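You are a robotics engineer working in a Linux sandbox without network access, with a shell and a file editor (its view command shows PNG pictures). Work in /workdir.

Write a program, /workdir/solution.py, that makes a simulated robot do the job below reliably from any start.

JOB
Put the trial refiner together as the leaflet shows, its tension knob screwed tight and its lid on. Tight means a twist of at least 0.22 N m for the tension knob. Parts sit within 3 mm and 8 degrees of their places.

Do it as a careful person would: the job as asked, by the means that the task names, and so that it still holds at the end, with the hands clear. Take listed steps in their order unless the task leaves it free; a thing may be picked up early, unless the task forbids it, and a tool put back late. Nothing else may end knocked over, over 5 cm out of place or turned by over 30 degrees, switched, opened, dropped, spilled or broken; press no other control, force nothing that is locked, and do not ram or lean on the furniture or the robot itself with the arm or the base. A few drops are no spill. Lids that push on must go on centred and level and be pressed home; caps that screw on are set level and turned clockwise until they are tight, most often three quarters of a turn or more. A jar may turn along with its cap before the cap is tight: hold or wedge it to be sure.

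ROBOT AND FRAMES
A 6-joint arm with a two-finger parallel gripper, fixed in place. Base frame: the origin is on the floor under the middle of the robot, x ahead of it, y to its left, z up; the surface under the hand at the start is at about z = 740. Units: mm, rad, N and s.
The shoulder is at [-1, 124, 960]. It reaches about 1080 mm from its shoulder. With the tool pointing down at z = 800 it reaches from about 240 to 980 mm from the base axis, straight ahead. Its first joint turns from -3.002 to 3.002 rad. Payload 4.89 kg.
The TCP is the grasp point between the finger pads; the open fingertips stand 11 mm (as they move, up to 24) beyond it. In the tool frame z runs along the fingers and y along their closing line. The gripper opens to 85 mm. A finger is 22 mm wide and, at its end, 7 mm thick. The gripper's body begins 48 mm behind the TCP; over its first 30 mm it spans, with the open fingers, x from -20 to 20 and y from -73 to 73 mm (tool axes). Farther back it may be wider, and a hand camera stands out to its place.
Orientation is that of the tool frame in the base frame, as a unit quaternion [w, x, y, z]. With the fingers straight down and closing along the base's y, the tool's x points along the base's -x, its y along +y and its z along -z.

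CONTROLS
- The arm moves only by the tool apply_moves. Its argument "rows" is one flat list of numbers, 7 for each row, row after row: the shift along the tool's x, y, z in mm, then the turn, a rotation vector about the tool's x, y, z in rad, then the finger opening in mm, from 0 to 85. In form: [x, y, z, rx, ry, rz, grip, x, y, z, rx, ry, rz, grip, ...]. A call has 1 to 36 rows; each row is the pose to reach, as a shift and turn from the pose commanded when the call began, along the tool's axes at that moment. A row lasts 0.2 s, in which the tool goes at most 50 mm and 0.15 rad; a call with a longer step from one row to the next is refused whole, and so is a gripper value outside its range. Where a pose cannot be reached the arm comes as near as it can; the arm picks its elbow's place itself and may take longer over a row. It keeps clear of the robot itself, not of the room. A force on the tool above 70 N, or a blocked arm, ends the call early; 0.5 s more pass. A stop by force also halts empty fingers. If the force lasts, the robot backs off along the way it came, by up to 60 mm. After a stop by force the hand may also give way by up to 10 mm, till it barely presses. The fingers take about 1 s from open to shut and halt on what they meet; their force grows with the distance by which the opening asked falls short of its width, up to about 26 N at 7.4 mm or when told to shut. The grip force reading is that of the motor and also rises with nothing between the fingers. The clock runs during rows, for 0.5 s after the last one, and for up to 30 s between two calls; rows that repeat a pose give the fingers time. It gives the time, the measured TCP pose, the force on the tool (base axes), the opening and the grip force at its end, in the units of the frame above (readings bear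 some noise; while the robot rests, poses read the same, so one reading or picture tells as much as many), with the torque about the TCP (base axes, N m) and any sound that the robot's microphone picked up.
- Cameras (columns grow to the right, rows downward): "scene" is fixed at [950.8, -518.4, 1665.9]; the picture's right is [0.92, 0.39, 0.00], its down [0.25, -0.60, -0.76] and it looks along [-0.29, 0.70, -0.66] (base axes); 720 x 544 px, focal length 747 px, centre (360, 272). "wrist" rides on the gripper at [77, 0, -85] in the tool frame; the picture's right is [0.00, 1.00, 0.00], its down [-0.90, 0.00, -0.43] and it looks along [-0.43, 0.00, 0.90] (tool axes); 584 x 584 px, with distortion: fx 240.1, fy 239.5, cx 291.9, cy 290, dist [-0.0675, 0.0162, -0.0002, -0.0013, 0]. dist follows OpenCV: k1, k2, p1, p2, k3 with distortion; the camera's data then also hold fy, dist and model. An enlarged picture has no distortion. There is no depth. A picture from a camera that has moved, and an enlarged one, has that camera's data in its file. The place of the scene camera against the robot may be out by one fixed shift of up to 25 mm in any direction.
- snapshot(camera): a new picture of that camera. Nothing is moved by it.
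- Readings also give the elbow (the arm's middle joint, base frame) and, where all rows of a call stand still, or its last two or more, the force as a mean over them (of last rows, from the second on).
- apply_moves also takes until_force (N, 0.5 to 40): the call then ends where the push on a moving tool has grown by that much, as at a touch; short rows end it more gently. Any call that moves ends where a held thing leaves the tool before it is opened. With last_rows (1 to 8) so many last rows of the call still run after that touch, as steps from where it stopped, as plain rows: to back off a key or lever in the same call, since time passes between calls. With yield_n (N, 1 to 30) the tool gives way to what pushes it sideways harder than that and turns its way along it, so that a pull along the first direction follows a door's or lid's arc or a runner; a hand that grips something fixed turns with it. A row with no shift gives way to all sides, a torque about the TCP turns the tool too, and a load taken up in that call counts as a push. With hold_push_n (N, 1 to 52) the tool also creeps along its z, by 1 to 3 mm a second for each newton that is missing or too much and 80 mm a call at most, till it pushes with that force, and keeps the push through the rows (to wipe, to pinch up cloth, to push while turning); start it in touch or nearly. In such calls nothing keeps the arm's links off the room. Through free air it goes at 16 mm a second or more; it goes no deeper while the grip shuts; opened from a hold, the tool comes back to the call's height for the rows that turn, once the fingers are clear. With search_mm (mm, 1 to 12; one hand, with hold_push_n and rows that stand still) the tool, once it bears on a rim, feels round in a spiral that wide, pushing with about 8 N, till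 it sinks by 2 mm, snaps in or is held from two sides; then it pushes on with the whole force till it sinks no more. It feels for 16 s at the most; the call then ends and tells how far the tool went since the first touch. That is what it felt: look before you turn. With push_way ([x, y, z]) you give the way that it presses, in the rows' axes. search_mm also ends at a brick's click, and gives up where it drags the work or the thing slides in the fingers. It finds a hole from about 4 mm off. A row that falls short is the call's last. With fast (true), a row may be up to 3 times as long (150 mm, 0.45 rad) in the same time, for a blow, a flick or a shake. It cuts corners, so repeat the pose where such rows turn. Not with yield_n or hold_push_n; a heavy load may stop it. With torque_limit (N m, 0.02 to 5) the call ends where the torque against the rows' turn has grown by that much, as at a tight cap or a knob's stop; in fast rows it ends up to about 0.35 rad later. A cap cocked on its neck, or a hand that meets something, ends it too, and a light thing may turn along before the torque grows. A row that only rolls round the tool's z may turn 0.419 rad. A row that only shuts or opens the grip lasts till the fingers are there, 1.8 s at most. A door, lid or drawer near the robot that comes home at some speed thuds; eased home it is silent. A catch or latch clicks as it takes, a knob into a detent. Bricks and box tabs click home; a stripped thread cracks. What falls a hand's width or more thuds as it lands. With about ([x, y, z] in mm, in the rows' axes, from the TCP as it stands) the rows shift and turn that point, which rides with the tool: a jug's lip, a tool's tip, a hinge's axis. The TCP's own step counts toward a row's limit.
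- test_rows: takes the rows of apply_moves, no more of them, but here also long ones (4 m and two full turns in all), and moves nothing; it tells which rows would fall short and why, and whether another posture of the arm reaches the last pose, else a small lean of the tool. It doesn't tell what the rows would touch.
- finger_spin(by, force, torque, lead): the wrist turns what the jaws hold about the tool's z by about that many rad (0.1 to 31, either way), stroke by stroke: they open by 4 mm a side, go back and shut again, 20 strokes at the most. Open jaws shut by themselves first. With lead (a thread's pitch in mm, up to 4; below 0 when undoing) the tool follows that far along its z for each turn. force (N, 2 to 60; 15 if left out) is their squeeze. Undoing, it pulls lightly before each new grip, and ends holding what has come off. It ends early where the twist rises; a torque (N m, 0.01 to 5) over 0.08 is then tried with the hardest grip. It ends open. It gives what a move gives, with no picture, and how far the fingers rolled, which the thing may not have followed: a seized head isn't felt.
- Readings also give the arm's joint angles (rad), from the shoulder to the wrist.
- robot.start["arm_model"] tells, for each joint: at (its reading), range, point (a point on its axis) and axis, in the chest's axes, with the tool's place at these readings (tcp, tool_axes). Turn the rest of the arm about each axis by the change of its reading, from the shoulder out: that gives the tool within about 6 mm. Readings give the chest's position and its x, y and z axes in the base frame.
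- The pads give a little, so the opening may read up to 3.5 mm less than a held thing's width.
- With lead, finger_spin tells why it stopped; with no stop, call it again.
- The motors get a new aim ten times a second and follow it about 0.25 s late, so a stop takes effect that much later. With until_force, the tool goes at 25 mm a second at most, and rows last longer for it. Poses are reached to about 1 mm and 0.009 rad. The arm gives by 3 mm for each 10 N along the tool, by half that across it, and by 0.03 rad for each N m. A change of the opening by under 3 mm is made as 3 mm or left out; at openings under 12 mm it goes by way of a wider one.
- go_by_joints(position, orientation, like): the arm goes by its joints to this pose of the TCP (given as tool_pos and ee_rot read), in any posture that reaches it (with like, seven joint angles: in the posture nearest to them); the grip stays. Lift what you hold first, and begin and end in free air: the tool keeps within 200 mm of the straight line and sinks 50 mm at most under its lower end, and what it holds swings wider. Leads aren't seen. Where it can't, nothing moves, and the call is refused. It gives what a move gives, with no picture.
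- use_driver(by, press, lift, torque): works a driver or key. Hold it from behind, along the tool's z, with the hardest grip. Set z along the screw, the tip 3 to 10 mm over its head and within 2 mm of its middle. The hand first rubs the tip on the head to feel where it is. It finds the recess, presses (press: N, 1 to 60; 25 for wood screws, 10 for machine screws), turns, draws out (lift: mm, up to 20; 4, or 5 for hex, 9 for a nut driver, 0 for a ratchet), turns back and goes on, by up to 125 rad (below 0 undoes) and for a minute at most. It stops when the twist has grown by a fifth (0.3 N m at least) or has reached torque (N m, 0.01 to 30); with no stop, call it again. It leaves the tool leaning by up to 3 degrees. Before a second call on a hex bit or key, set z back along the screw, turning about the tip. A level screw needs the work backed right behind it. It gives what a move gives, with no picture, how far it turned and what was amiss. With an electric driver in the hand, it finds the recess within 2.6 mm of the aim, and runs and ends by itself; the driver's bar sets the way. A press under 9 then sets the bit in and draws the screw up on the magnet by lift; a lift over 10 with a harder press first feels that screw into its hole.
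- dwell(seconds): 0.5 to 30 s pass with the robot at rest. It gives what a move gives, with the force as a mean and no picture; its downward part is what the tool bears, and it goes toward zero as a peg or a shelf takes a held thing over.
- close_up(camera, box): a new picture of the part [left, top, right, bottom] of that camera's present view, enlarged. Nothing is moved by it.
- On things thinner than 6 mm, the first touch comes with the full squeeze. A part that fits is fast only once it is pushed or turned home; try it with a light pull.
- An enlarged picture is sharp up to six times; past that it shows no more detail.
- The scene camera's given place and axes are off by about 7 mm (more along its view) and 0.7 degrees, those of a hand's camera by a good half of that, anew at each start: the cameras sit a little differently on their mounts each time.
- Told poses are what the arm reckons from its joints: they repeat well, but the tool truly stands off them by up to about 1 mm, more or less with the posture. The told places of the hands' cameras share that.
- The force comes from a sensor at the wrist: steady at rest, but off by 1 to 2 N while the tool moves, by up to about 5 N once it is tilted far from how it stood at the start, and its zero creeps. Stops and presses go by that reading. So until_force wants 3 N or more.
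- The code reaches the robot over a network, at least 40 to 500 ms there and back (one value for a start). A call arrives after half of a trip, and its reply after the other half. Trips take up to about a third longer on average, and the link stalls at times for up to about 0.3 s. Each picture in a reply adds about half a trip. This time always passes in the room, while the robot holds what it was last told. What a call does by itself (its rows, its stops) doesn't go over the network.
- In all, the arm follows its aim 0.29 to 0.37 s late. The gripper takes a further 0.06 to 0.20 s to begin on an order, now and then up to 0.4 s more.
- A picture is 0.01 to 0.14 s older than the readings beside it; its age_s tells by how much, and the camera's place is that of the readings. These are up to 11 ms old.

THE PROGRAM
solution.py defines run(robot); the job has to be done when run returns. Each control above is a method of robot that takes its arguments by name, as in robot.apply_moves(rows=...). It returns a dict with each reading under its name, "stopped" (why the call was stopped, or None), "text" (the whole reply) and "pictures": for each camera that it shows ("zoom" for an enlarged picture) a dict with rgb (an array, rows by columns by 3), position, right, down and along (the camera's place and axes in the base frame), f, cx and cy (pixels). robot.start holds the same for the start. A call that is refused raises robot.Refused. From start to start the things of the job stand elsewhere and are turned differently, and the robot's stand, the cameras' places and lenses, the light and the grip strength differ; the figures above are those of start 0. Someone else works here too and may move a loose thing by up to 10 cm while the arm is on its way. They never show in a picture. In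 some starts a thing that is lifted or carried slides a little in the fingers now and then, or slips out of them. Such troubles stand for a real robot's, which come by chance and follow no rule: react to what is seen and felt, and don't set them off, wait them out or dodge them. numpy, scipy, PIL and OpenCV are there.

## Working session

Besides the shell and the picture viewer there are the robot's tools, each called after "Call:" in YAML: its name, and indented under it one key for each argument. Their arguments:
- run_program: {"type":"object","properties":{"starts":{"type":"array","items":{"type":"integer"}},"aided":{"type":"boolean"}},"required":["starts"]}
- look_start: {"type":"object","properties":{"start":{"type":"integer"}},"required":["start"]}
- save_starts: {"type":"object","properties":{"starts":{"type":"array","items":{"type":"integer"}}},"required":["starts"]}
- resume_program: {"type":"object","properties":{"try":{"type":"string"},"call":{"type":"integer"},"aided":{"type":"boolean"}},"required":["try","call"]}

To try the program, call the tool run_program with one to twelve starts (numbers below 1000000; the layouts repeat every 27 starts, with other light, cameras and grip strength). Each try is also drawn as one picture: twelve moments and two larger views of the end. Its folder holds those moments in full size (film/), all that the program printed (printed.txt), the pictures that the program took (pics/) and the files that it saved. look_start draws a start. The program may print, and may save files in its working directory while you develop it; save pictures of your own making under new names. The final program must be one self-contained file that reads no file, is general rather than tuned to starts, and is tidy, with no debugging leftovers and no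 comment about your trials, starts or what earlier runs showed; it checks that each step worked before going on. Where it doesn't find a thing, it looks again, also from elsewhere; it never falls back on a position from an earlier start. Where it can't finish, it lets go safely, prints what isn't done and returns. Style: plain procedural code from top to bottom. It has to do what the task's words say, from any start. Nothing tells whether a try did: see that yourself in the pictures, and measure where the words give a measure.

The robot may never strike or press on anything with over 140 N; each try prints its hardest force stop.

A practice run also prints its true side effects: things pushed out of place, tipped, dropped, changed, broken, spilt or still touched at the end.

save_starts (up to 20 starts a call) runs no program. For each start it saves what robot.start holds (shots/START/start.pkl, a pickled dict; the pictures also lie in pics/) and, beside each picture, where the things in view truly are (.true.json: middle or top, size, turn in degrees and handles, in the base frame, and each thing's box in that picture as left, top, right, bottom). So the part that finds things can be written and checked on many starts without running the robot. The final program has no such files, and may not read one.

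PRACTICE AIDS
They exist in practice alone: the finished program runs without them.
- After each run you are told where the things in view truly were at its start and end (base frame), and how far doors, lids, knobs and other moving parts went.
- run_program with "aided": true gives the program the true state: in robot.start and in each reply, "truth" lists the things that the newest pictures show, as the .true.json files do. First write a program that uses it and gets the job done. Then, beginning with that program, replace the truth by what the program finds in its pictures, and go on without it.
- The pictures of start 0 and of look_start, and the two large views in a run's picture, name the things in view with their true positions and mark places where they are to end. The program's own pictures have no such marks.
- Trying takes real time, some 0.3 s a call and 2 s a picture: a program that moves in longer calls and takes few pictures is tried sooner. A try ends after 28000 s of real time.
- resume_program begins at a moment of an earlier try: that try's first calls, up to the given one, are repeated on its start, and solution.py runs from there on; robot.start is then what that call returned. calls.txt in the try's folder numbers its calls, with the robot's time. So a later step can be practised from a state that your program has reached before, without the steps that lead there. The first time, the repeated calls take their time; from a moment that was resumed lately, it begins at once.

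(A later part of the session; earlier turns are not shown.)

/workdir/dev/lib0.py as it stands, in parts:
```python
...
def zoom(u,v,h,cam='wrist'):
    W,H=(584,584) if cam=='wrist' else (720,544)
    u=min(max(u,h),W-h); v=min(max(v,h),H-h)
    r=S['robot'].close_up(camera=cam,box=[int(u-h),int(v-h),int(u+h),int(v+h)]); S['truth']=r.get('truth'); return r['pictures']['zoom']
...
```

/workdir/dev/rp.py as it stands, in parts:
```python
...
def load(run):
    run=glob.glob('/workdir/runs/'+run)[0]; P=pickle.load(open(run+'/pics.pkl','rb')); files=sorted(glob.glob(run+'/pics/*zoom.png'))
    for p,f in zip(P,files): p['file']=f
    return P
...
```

View /tmp/m.png

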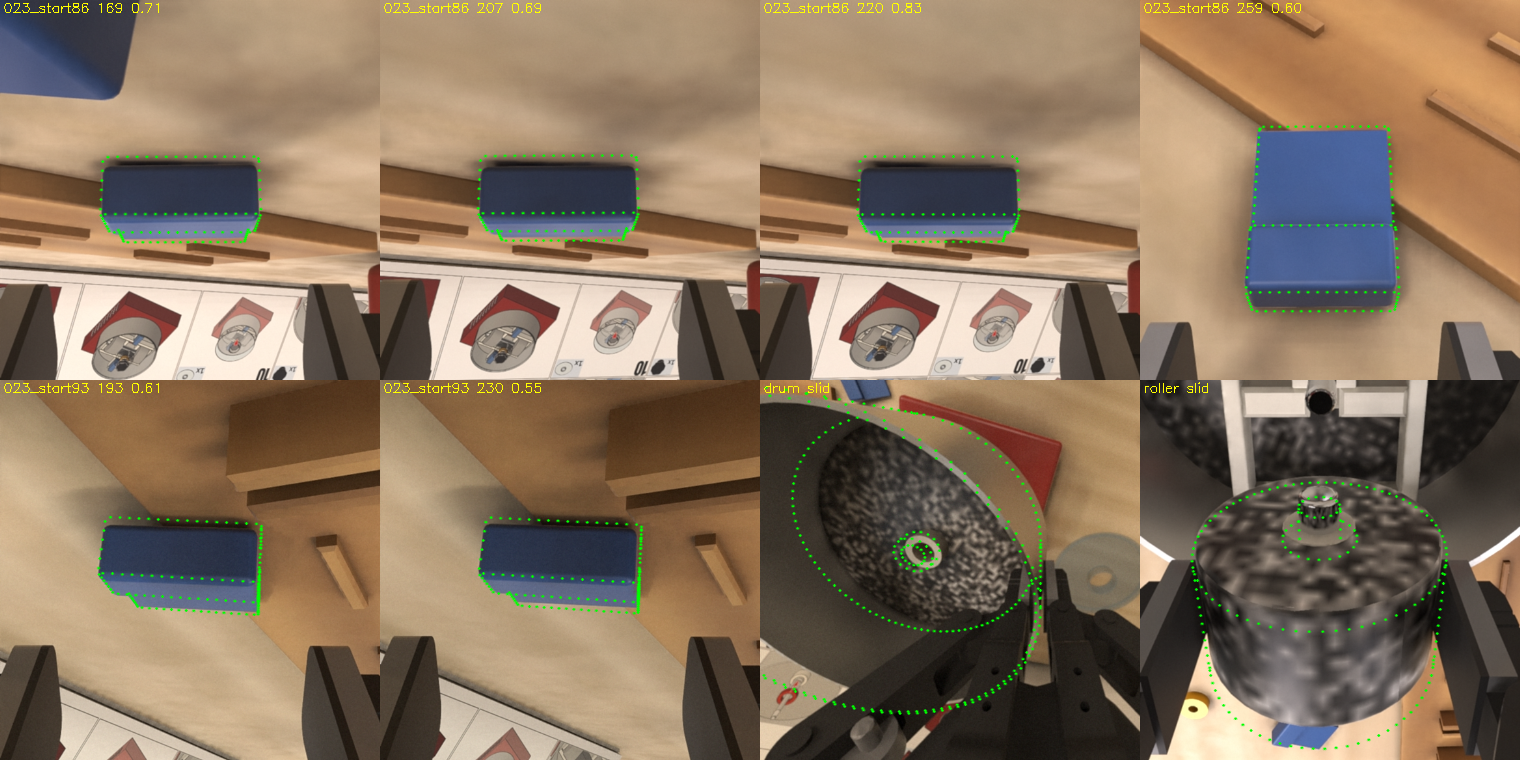

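```bash
cd /workdir && ls pics | head -20; ls runs | head -8; ls runs/00[1-5]*/pics | head -40
```

```text
003_start4
004_start11
005_start1
006_start1
007_start7
008_start7
009_start1
010_start1
runs/003_start4/pics:
000_scene.json
000_scene.png
000_wrist.json
000_wrist.png

runs/004_start11/pics:
000_scene.json
000_scene.png
000_wrist.json
000_wrist.png
001_zoom.json
001_zoom.png
002_zoom.json
002_zoom.png
003_zoom.json
003_zoom.png
004_zoom.json
004_zoom.png
005_zoom.json
005_zoom.png
006_zoom.json
006_zoom.png

runs/005_start1/pics:
000_scene.json
000_scene.png
000_wrist.json
000_wrist.png
003_wrist.json
003_wrist.png
004_zoom.json
004_zoom.png
005_zoom.json
005_zoom.png
006_zoom.json
006_zoom.png
007_zoom.json
007_zoom.png
008_zoom.json
```

```bash
cd /workdir && python3 -c "
import cv2,glob,numpy as np
fs=sorted(glob.glob('runs/004_start11/pics/*zoom.png'))
t=[cv2.resize(cv2.imread(f),(520,520)) for f in fs[:6]]
cv2.imwrite('/tmp/m.png',np.vstack([np.hstack(t[:3]),np.hstack(t[3:6])]))"
```

```text
(no output)
```

View /tmp/m.png

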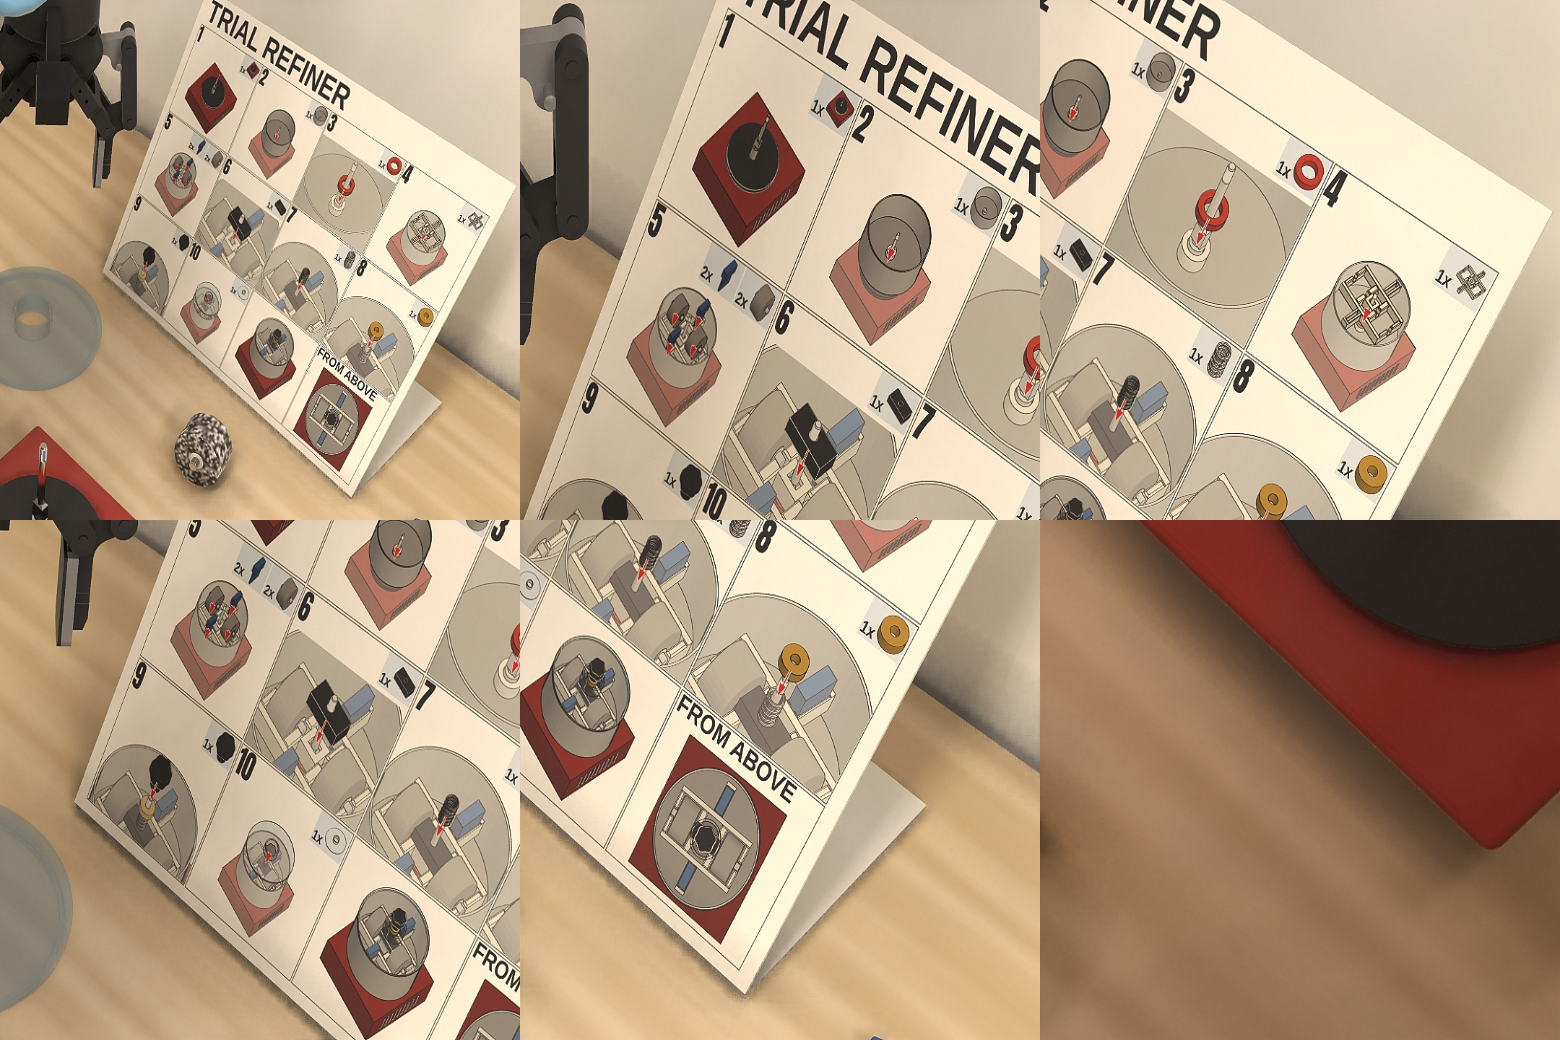

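```bash
cd /workdir/dev && cat > fin.py <<'E'
import sys,glob,pickle,numpy as np
# final true state of each try in the base's frame
def state(P,upto=None):
    last={}
    for p in P:
        if upto and p['n']>upto: break
        for t in p['truth']: last[t.get('id',t['name'])+str(round(t['centre'][0]/40))*0 if 0 else t['name']]=None
    return last
for run in sorted(glob.glob('/workdir/runs/%s*/pics.pkl'%sys.argv[1])):
    P=pickle.load(open(run,'rb')); print(run.split('/')[-2])
    picks=[[p for p in P if p['label']=='seen_at'][k] for k in map(int,sys.argv[2:])] if len(sys.argv)>2 else [P[-1]]
    for p in picks:
        T=p['truth']; b=[t for t in T if 'base' in t['name']][0]; c=[t for t in T if 'carrier' in t['name']]
        a=np.radians(b['yaw']); R=np.array([[np.cos(a),np.sin(a)],[-np.sin(a),np.cos(a)]]); out=[]
        for t in T:
            d=R@(np.array(t['centre'][:2])-b['centre'][:2]); k=t['name'].split()[-1]
            if np.hypot(*d)<100 and k!='base':
                out.append('%s(%.0f,%.0f,%.0f%s)'%(k[:4],*d,t['centre'][2],' %+.0f'%((t['yaw']-b['yaw']+90)%180-90) if k in('carrier','block','wiper','roller') else ''))
        print('  ',p['n'],' '.join(out))
E
python3 fin.py 023; python3 - <<'E'
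import pickle
P=pickle.load(open('/workdir/runs/023_start82/pics.pkl','rb'))
print(P[-1]['truth'][:3])
E
```

```text
023_start107
   818 drum(-1,-1,848) seal(0,0,835) carr(-1,-0,847 -3) roll(-47,3,850 -2) wipe(1,60,848 -3) roll(43,-1,850 -2) wipe(-4,-57,848 -3) bloc(-1,1,863 -3) spri(-1,-0,883) coll(-1,-0,900) knob(0,0,919)
023_start82
   345 drum(0,0,848) seal(1,1,835) carr(1,1,847 +0) roll(45,2,850 +0) wipe(1,-57,848 +0) roll(-44,1,850 -1) wipe(0,60,848 +0) bloc(1,1,863 +0) spri(-1,1,883) coll(0,1,899) lid(0,0,894) knob(0,0,918)
023_start84
   335 drum(1,1,848) seal(1,1,835) carr(1,-1,847 +0) roll(-43,-1,850 +0) wipe(2,59,848 +0) roll(46,-1,850 +0) wipe(1,-59,848 -1) bloc(1,-0,863 +0) spri(1,-1,883) coll(1,-1,899) lid(1,1,894) knob(0,0,918)
023_start86
   416 drum(-1,1,848) seal(0,0,835) carr(-1,-1,847 +1) roll(45,1,850 +2) wipe(0,-61,848 +1) roll(-46,-2,850 +1) wipe(-2,58,848 +1) bloc(-1,-1,862 +0) spri(-0,1,882) coll(0,0,899) lid(0,0,894) knob(0,0,918)
023_start88
   332 drum(-1,0,848) seal(0,0,835) carr(-1,1,847 +0) roll(-47,0,850 +0) wipe(-1,60,848 +1) roll(43,2,850 +0) wipe(-1,-59,848 +0) bloc(0,0,862 +0) spri(0,0,882) coll(0,0,899) lid(0,0,894) knob(0,0,918)
023_start93
   400 drum(1,1,848) seal(1,1,835) carr(0,0,847 -2) roll(-47,0,850 -2) wipe(-2,-60,848 -1) roll(45,-2,850 -2) wipe(2,59,848 -2) bloc(0,0,863 -2) spri(1,-1,883) coll(1,0,899) lid(0,0,894) knob(0,0,918)
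[{'name': 'trial refiner base', 'centre': [418.0, -414.0, 829.0], 'size': [200.0, 200.0, 178.0], 'yaw': -44.0, 'tilt': 0, 'foot_top_z': [740.0, 918.0]}, {'name': 'refiner drum', 'centre': [418.0, -414.0, 848.0], 'size': [186.0, 186.0, 76.0], 'yaw': -159.0, 'tilt': 0, 'foot_top_z': [810.0, 886.0]}, {'name': 'spindle seal', 'centre': [419.0, -414.0, 835.0], 'size': [30.0, 30.0, 6.0], 'yaw': -127.0, 'tilt': 0, 'foot_top_z': [832.0, 838.0]}]
```

```bash
cd /workdir && python3 -c "
import cv2
im=cv2.imread('runs/024_start107/film.png'); print(im.shape)
h,w=im.shape[:2]
cv2.imwrite('/tmp/m.png',im[int(h*0.55):])"; cat shots/0/pics/000_scene.true.json | python3 -c "
import json,sys
d=json.load(sys.stdin); print(type(d)); 
print(json.dumps(d)[:1200])"
```

```text
(1000, 1280, 3)
<class 'dict'>
{"time_s": 0.0, "things": [{"name": "trial refiner base", "centre": [613.0, 510.0, 829.0], "size": [200.0, 200.0, 178.0], "yaw": 135.0, "tilt": 0, "foot_top_z": [740.0, 918.0], "box": [351, 186, 495, 309]}, {"name": "refiner drum", "centre": [324.0, 656.0, 778.0], "size": [186.0, 186.0, 76.0], "yaw": 136.0, "tilt": 0, "foot_top_z": [740.0, 816.0], "box": [268, 135, 358, 215]}, {"name": "spindle seal", "centre": [148.0, 793.0, 743.0], "size": [30.0, 30.0, 6.0], "yaw": 49.0, "tilt": 0, "foot_top_z": [740.0, 746.0], "box": [266, 135, 279, 144]}, {"name": "stone carrier", "centre": [663.0, 260.0, 749.0], "size": [143.0, 168.0, 18.0], "yaw": -44.0, "tilt": 0, "foot_top_z": [740.0, 758.0], "box": [347, 322, 445, 403]}, {"name": "granite roller", "centre": [491.0, 375.0, 770.0], "size": [52.0, 60.0, 60.0], "yaw": 168.0, "tilt": 0, "foot_top_z": [740.0, 800.0], "box": [313, 261, 347, 299]}, {"name": "drum wiper", "centre": [769.0, 93.0, 746.0], "size": [14.0, 37.0, 52.0], "yaw": 138.0, "tilt": 81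, "foot_top_z": [735.0, 757.0], "box": [404, 443, 443, 485]}, {"name": "granite roller", "centre": [838.0, 145.0, 770.0], "size": [52.0, 60.0, 60.0], "yaw": 139.0, "tilt": 0, "foot_top_z": [740.0, 
```

View /tmp/m.png

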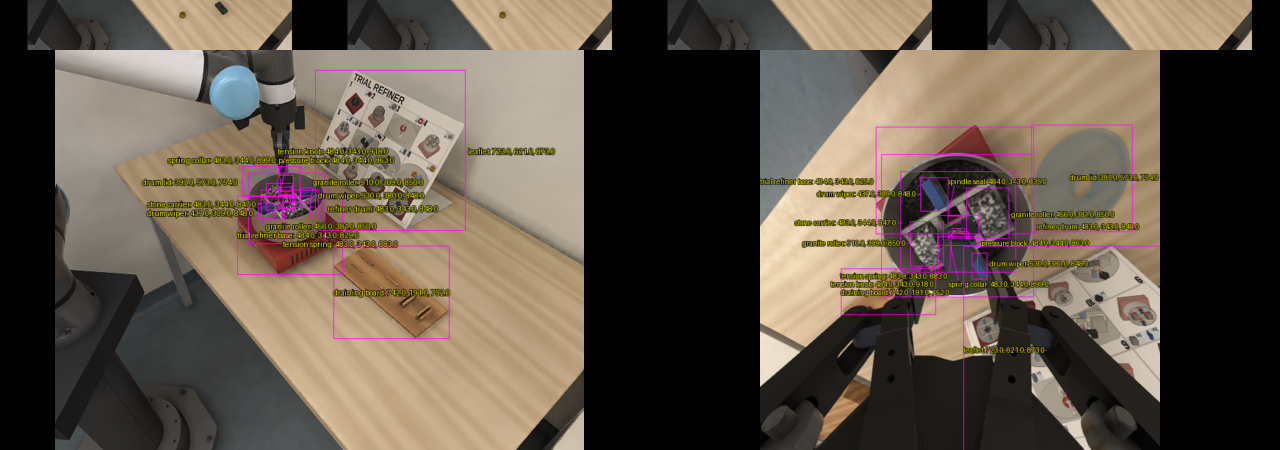

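```bash
cd /workdir/dev && cat > t13.py <<'E'
import sys,glob,pickle,numpy as np
for run in sorted(glob.glob('/workdir/runs/%s*/pics.pkl'%sys.argv[1])):
    P=pickle.load(open(run,'rb')); out=[]; last=None
    for p in P:
        T=p['truth']; b=[t for t in T if 'base' in t['name']]; c=[t for t in T if 'carrier' in t['name']]
        if b and c and c[0]['centre'][2]<850 and c[0]['centre'][2]>840 and p['label'] in('seen_at','follow_carrier','view','measure'):
            st=pickle.loads(p['state']); y=(c[0]['yaw']-b[0]['yaw']+90)%180-90
            tag='%s%d'%(p['label'][0],len(st['fitted']))
            if p['label']=='seen_at' and tag!=last: out.append('%s:%+.0f'%(['dr','se','ca','r1','r2','w1','w2','bl','sp','co','kn','lid'][len(st['fitted'])],y))
            last=tag
    print(run.split('/')[-2],' '.join(out))
E
python3 t13.py 023; python3 t13.py 022
```

```text
023_start107 ca:+0 r1:+0 r2:+0 w1:+1 w2:-1 bl:-1 sp:-1 co:-1
023_start82 ca:-1 r1:+0 r2:+0 w1:+0 w2:+0 bl:+0 sp:+0 co:+0 kn:+0 lid:+0
023_start84 ca:+0 r1:+2 r2:+2 w1:+2 w2:+2 bl:+2 sp:+2 co:+2 kn:+0 lid:+0
023_start86 ca:+1 r1:+1 r2:+1 w1:+1 w2:+2 bl:+2 sp:+2 co:+2 kn:+1 lid:+1
023_start88 ca:+0 r1:+0 r2:+0 w1:+0 w2:+1 bl:+1 sp:+1 co:+1 kn:+0 lid:+0
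023_start93 ca:+0 r1:+0 r2:+0 w1:+0 w2:+0 bl:+0 sp:+0 co:+0 kn:-2 lid:-2
```

```bash
cd /workdir
cat > solution.py <<'E'
import numpy as np
def state(robot):
    T = robot.close_up(camera='wrist', box=[100,60,484,444])['truth']
    return ' '.join('%s %d/%d' % (t['name'].split()[-1][:4], t['yaw'], t['centre'][2]) for t in T if t['name'].split()[-1] in ('carrier','knob','collar','spring','block','base','drum'))
def run(robot):
    r = robot.finger_spin(by=8*np.pi/3, force=15, torque=0.3, lead=1.25); print(r['stopped'], r['tool_pos'], r['joint angles'][-1])
    print(state(robot))
    for stroke in range(5):
        r = robot.apply_moves(rows=[0,0,0,0,0,0,48]*3); z0 = r['torque'][2]
        r = robot.apply_moves(rows=[0,0,0,0,0,0,0]*4); out = ['w%.1f' % r['grip_width']]; n = 0
        for k in range(20):
            r = robot.apply_moves(rows=[v for i in (1,2,3) for v in (0,0,0.007*i,0,0,0.0349*i,0)]); n += 1
            out.append('%.2f' % (r['torque'][2] - z0) + ('(w%.0f)' % r['grip_width'] if r['grip_width'] > 33 else ''))
            if 'sound' in r['text'] or 'crack' in r['text'] or r['stopped']: out.append(r['text'][-150:])
            if r['torque'][2] - z0 > 0.3 and k % 3 == 0: out.append('[' + state(robot) + ']')
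            if r['grip_width'] > 35: break
        print(' '.join(out), 'Fz', r['ft_force'][2]); print(state(robot))
        wide = r['grip_width'] > 35
        robot.apply_moves(rows=[0,0,0,0,0,0,48]*4)
        if wide: break
        robot.apply_moves(rows=[v for i in range(1,7) for v in (0,0,0,0,0,-0.349*i,48)])
    robot.apply_moves(rows=[0,0,-40,0,0,0,48]*1); print(state(robot))
E
```

```text
(no output)
```

Call:
resume_program:
  try: "023_start107"
  call: 330
  aided: true

```text
start 107: the program ran to its end; ended at 1001 s after 145 calls; force stops 0; side effects: none; picture: runs/025_start107/film.png
truly, at the start (base frame, mm): trial refiner base middle [484.0, 343.0, 829.0], turned -48.0 degrees; refiner drum middle [238.0, 417.0, 778.0], turned -50.0 degrees; spindle seal middle [259.0, 644.0, 743.0], turned -17.0 degrees; stone carrier middle [564.0, 89.0, 749.0], turned -31.0 degrees; granite roller middle [658.0, 390.0, 770.0], turned 148.0 degrees; drum wiper middle [704.0, -62.0, 750.0], turned 154.0 degrees; granite roller middle [894.0, 295.0, 770.0], turned 128.0 degrees; drum wiper middle [747.0, 34.0, 746.0], turned 119.0 degrees; pressure block middle [848.0, -8.0, 747.0], turned -55.0 degrees; tension spring middle [307.0, 676.0, 753.0], turned -138.0 degrees; spring collar middle [694.0, -51.0, 744.0], turned -94.0 degrees; drum lid middle [397.0, 573.0, 754.0], turned -43.0 degrees; tension knob middle [53.0, 560.0, 755.0], turned 122.0 degrees
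truly, at the end (base frame, mm): trial refiner base middle [486.0, 345.0, 829.0], turned -49.0 degrees; refiner drum middle [485.0, 345.0, 848.0], turned -70.0 degrees; spindle seal middle [486.0, 345.0, 835.0], turned -47.0 degrees; stone carrier middle [486.0, 345.0, 847.0], turned -55.0 degrees; granite roller middle [459.0, 383.0, 850.0], turned 124.0 degrees; drum wiper middle [533.0, 379.0, 848.0], turned -55.0 degrees; granite roller middle [511.0, 310.0, 850.0], turned 125.0 degrees; drum wiper middle [438.0, 313.0, 848.0], turned 125.0 degrees; pressure block middle [486.0, 345.0, 863.0], turned -59.0 degrees; tension spring middle [485.0, 344.0, 882.0], turned -175.0 degrees; spring collar middle [486.0, 345.0, 899.0], turned -66.0 degrees; drum lid middle [397.0, 573.0, 754.0], turned -43.0 degrees; tension knob middle [486.0, 345.0, 918.0], turned 47.0 degrees; draining board middle [742.0, 191.0, 752.0], turned -45.0 degrees; leaflet middle [723.0, 621.0, 873.0], turned -48.0 degrees
9 bloc -51/865 spri -163/885 coll -52/902 knob -93/921
w33.2 -0.23(w33) -0.17 -0.05 0.01 0.09 0.18 0.21 0.31 0.36 0.43 [base -48/829 drum -69/848 carr -50/847 bloc -51/863 spri -163/883 coll -52/900 knob -98/919] 0.56 0.57 0.60 [base -48/829 drum -69/848 carr -50/847 bloc -51/863 spri -163/883 coll -52/900 knob -115/919] 0.67 0.68 0.63 [base -48/830 drum -69/849 carr -51/848 bloc -51/864 spri -164/884 coll -53/901 knob -130/920] 0.60 0.50 0.44 [base -49/832 drum -69/851 carr -51/850 bloc -51/866 spri -164/885 coll -53/902 knob -146/921] 0.40 Fz 8.2
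base -49/832 drum -69/851 carr -51/850 bloc -51/866 spri -164/886 coll -53/903 knob -153/922
w32.8 -0.21 -0.15 -0.09 -0.03 0.13 0.16 0.27 0.34 0.40 0.48 [base -49/829 drum -69/848 carr -51/847 bloc -52/863 spri -164/883 coll -53/900 knob -156/919] 0.58 0.61 0.70 [base -49/829 drum -69/848 carr -51/847 bloc -52/863 spri -164/883 coll -54/900 knob -172/919] 0.71 0.79 0.76 [base -49/829 drum -70/848 carr -52/847 bloc -52/863 spri -165/883 coll -55/900 knob 171/919] 0.72 0.65 0.60 [base -49/832 drum -70/851 carr -52/850 bloc -52/865 spri -166/885 coll -56/902 knob 155/921] 0.54 Fz 10.8
base -49/832 drum -70/851 carr -52/850 bloc -53/866 spri -166/886 coll -56/903 knob 148/922
w32.8 -0.25 -0.15 -0.05 0.05 0.08 0.18 0.28 0.36 0.43 0.48 [base -49/829 drum -70/848 carr -52/847 bloc -53/863 spri -167/883 coll -58/900 knob 146/919] 0.60 0.70 0.76 [base -49/829 drum -70/848 carr -52/847 bloc -53/863 spri -168/883 coll -59/900 knob 130/919] 0.77 0.88 0.89 [base -49/829 drum -70/848 carr -52/847 bloc -53/863 spri -169/883 coll -60/900 knob 114/919] 0.90 0.82 0.81 [base -49/831 drum -70/850 carr -53/849 bloc -54/865 spri -170/885 coll -60/902 knob 99/921] 0.76 Fz 10.2
base -49/832 drum -70/851 carr -53/849 bloc -54/865 spri -170/885 coll -61/902 knob 94/921
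w32.8 -0.14 -0.09 -0.04 0.04 0.14 0.24 0.26 0.41 0.49 0.53 [base -49/829 drum -70/848 carr -54/847 bloc -56/863 spri -172/883 coll -63/900 knob 92/919] 0.63 0.72 0.76 [base -49/829 drum -70/848 carr -54/847 bloc -56/863 spri -173/883 coll -64/899 knob 76/918] 0.86 0.93 1.00 [base -49/829 drum -70/848 carr -55/847 bloc -58/863 spri -174/882 coll -65/899 knob 59/918] 1.04 1.11 1.04(w33) [base -49/830 drum -70/849 carr -56/848 bloc -59/864 spri -175/884 coll -67/900 knob 45/919] 1.11(w33) Fz 12.7
base -49/831 drum -70/850 carr -56/848 bloc -59/864 spri -176/884 coll -67/901 knob 40/920
base -49/829 drum -70/848 carr -55/847 bloc -59/863 spri -175/882 coll -66/899 knob 47/918
```

```bash
cd /workdir
head -c 700 runs/025_start107/printed.txt; echo; sed -n '329,336p' runs/025_start107/calls.txt; ls runs/025_start107/pics | tail -50 | grep png | tr '\n' ' '; python3 -c "
import cv2,glob,numpy as np
fs=sorted(glob.glob('runs/025_start107/pics/*zoom.png'))[-22:]
t=[cv2.resize(cv2.imread(f),(380,380)) for f in [fs[i] for i in (0,1,3,5)]]
cv2.imwrite('/tmp/m.png',np.hstack(t))"
```

```text
None [483.3, 343.1, 946.0] 1.792
base -48/829 drum -69/848 carr -50/847 bloc -50/863 spri -163/883 coll -52/900 knob -18/919
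w32.0 0.01 0.04 0.01 0.02 0.03 0.02 0.04 0.03 0.03 0.02 0.03 0.04 0.05 0.03 0.03 0.02 0.02 0.02 0.02 0.00 Fz 2.6
base -48/831 drum -69/850 carr -50/849 bloc -51/865 spri -163/885 coll -52/902 knob -93/921
w33.2 -0.23(w33) -0.17 -0.05 0.01 0.09 0.18 0.21 0.31 0.36 0.43 [base -48/829 drum -69/848 carr -50/847 bloc -51/863 spri -163/883 coll -52/900 knob -98/919] 0.56 0.57 0.60 [base -48/829 drum -69/848 carr -50/847 bloc -51/863 spri -163/883 coll -52/900 knob -115/919] 0.67 0.68 0.63 [base -48/830 drum -69/849 carr -51/848 bloc -51/864 spri -164/884 coll -53/901 knob -1
329 748.4 s finger_spin
330 803.1 s finger_spin
331 835.3 s finger_spin
332 835.3 s close_up
333 836.6 s apply_moves
334 838.5 s apply_moves
335 839.7 s apply_moves
336 841.0 s apply_moves
382_zoom.png 406_zoom.png 421_zoom.png 425_zoom.png 429_zoom.png 434_zoom.png 436_zoom.png 451_zoom.png 455_zoom.png 459_zoom.png 463_zoom.png 465_zoom.png 481_zoom.png 485_zoom.png 489_zoom.png 493_zoom.png 495_zoom.png 510_zoom.png 514_zoom.png 519_zoom.png 523_zoom.png 525_zoom.png 529_zoom.png 
```

View /tmp/m.png

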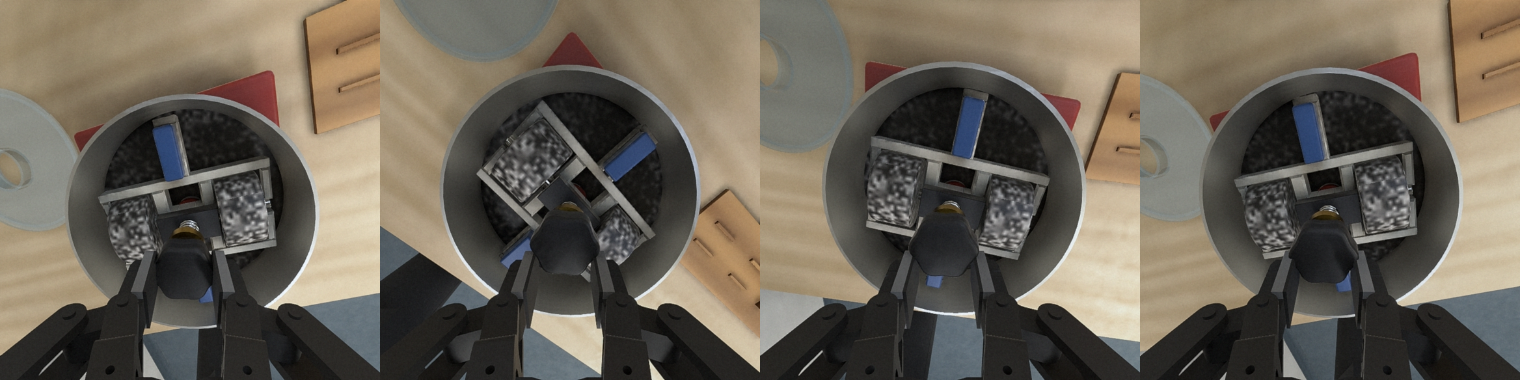

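```bash
cd /workdir
cat > solution.py <<'E'
import numpy as np
def state(robot):
    T = robot.close_up(camera='wrist', box=[100,60,484,444])['truth']
    return ' '.join('%s%d' % (t['name'].split()[-1][:2], t['yaw']) for t in T if t['name'].split()[-1] in ('carrier','knob'))
def run(robot):
    r = robot.finger_spin(by=8*np.pi/3, force=15, torque=0.3, lead=1.25); print(r['stopped'], r['tool_pos'], r['joint angles'][-1])
    n = int((r['joint angles'][-1] + 2.6) / 1.0472) * 3
    r = robot.apply_moves(rows=[v for i in range(1,n+1) for v in (0,0,0,0,0,-0.349*i,48)])
    r = robot.apply_moves(rows=[0,0,0,0,0,0,48]*3); z0 = r['torque'][2]
    print(state(robot))
    r = robot.apply_moves(rows=[0,0,0,0,0,0,0]*4); out = []
    for k in range(36):
        r = robot.apply_moves(rows=[v for i in (1,2,3) for v in (0,0,0.007*i,0,0,0.0349*i,0)])
        out.append('%.2f' % (r['torque'][2] - z0) + ('w%.1f' % r['grip_width'] if abs(r['grip_width'] - 32) > .3 else ''))
        if 'sound' in r['text'] or 'crack' in r['text'] or r['stopped']: out.append(r['text'][-150:])
        if k % 2 == 1 and (k < 4 or k > 8): out.append('[q%.0f %s]' % (np.degrees(r['joint angles'][-1]), state(robot)))
    print(' '.join(out), r['ft_force'])
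    robot.apply_moves(rows=[0,0,0,0,0,0,48]*4)
    robot.apply_moves(rows=[0,0,-40,0,0,0,48]*1); print(state(robot))
E
```

```text
(no output)
```

Call:
resume_program:
  try: "023_start107"
  call: 330
  aided: true

```text
start 107: the program ran to its end; ended at 891 s after 60 calls; force stops 0; side effects: none; picture: runs/026_start107/film.png
truly, at the start (base frame, mm): trial refiner base middle [484.0, 343.0, 829.0], turned -48.0 degrees; refiner drum middle [238.0, 417.0, 778.0], turned -50.0 degrees; spindle seal middle [259.0, 644.0, 743.0], turned -17.0 degrees; stone carrier middle [564.0, 89.0, 749.0], turned -31.0 degrees; granite roller middle [658.0, 390.0, 770.0], turned 148.0 degrees; drum wiper middle [704.0, -62.0, 750.0], turned 154.0 degrees; granite roller middle [894.0, 295.0, 770.0], turned 128.0 degrees; drum wiper middle [747.0, 34.0, 746.0], turned 119.0 degrees; pressure block middle [848.0, -8.0, 747.0], turned -55.0 degrees; tension spring middle [307.0, 676.0, 753.0], turned -138.0 degrees; spring collar middle [694.0, -51.0, 744.0], turned -94.0 degrees; drum lid middle [397.0, 573.0, 754.0], turned -43.0 degrees; tension knob middle [53.0, 560.0, 755.0], turned 122.0 degrees
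truly, at the end (base frame, mm): trial refiner base middle [484.0, 343.0, 829.0], turned -48.0 degrees; refiner drum middle [483.0, 343.0, 848.0], turned -69.0 degrees; spindle seal middle [484.0, 343.0, 835.0], turned -45.0 degrees; stone carrier middle [484.0, 344.0, 847.0], turned -51.0 degrees; granite roller middle [455.0, 380.0, 850.0], turned 129.0 degrees; drum wiper middle [529.0, 382.0, 848.0], turned -51.0 degrees; granite roller middle [512.0, 310.0, 850.0], turned 130.0 degrees; drum wiper middle [439.0, 308.0, 848.0], turned 129.0 degrees; pressure block middle [484.0, 344.0, 863.0], turned -51.0 degrees; tension spring middle [483.0, 343.0, 883.0], turned -165.0 degrees; spring collar middle [483.0, 344.0, 900.0], turned -56.0 degrees; drum lid middle [397.0, 573.0, 754.0], turned -43.0 degrees; tension knob middle [484.0, 343.0, 919.0], turned 126.0 degrees; draining board middle [742.0, 191.0, 752.0], turned -45.0 degrees; leaflet middle [723.0, 621.0, 873.0], turned -48.0 degrees
None [483.3, 343.1, 946.0] 1.792
ca-50 kn-18
0.03 0.04 [q-125 ca-50 kn-30] 0.01 0.04 [q-113 ca-50 kn-42] 0.02 0.03 0.01 0.04 0.03 0.03 [q-77 ca-50 kn-78] 0.03 0.03 [q-65 ca-50 kn-90] 0.02 0.02 [q-53 ca-50 kn-102] 0.01 0.03 [q-41 ca-50 kn-114] 0.03 0.04 [q-29 ca-50 kn-126] 0.04 0.03 [q-17 ca-50 kn-138] 0.03 0.03 [q-5 ca-50 kn-150] 0.05 0.03 [q7 ca-50 kn-162] 0.04 0.04 [q19 ca-50 kn-174] 0.06 0.03 [q31 ca-50 kn174] 0.06 0.06 [q43 ca-50 kn162] 0.04 0.04 [q55 ca-50 kn150] 0.05 0.06 [q67 ca-51 kn138] 0.07 0.07 [q79 ca-51 kn126] [-0.5, -3.4, -0.9]
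ca-51 kn126
```

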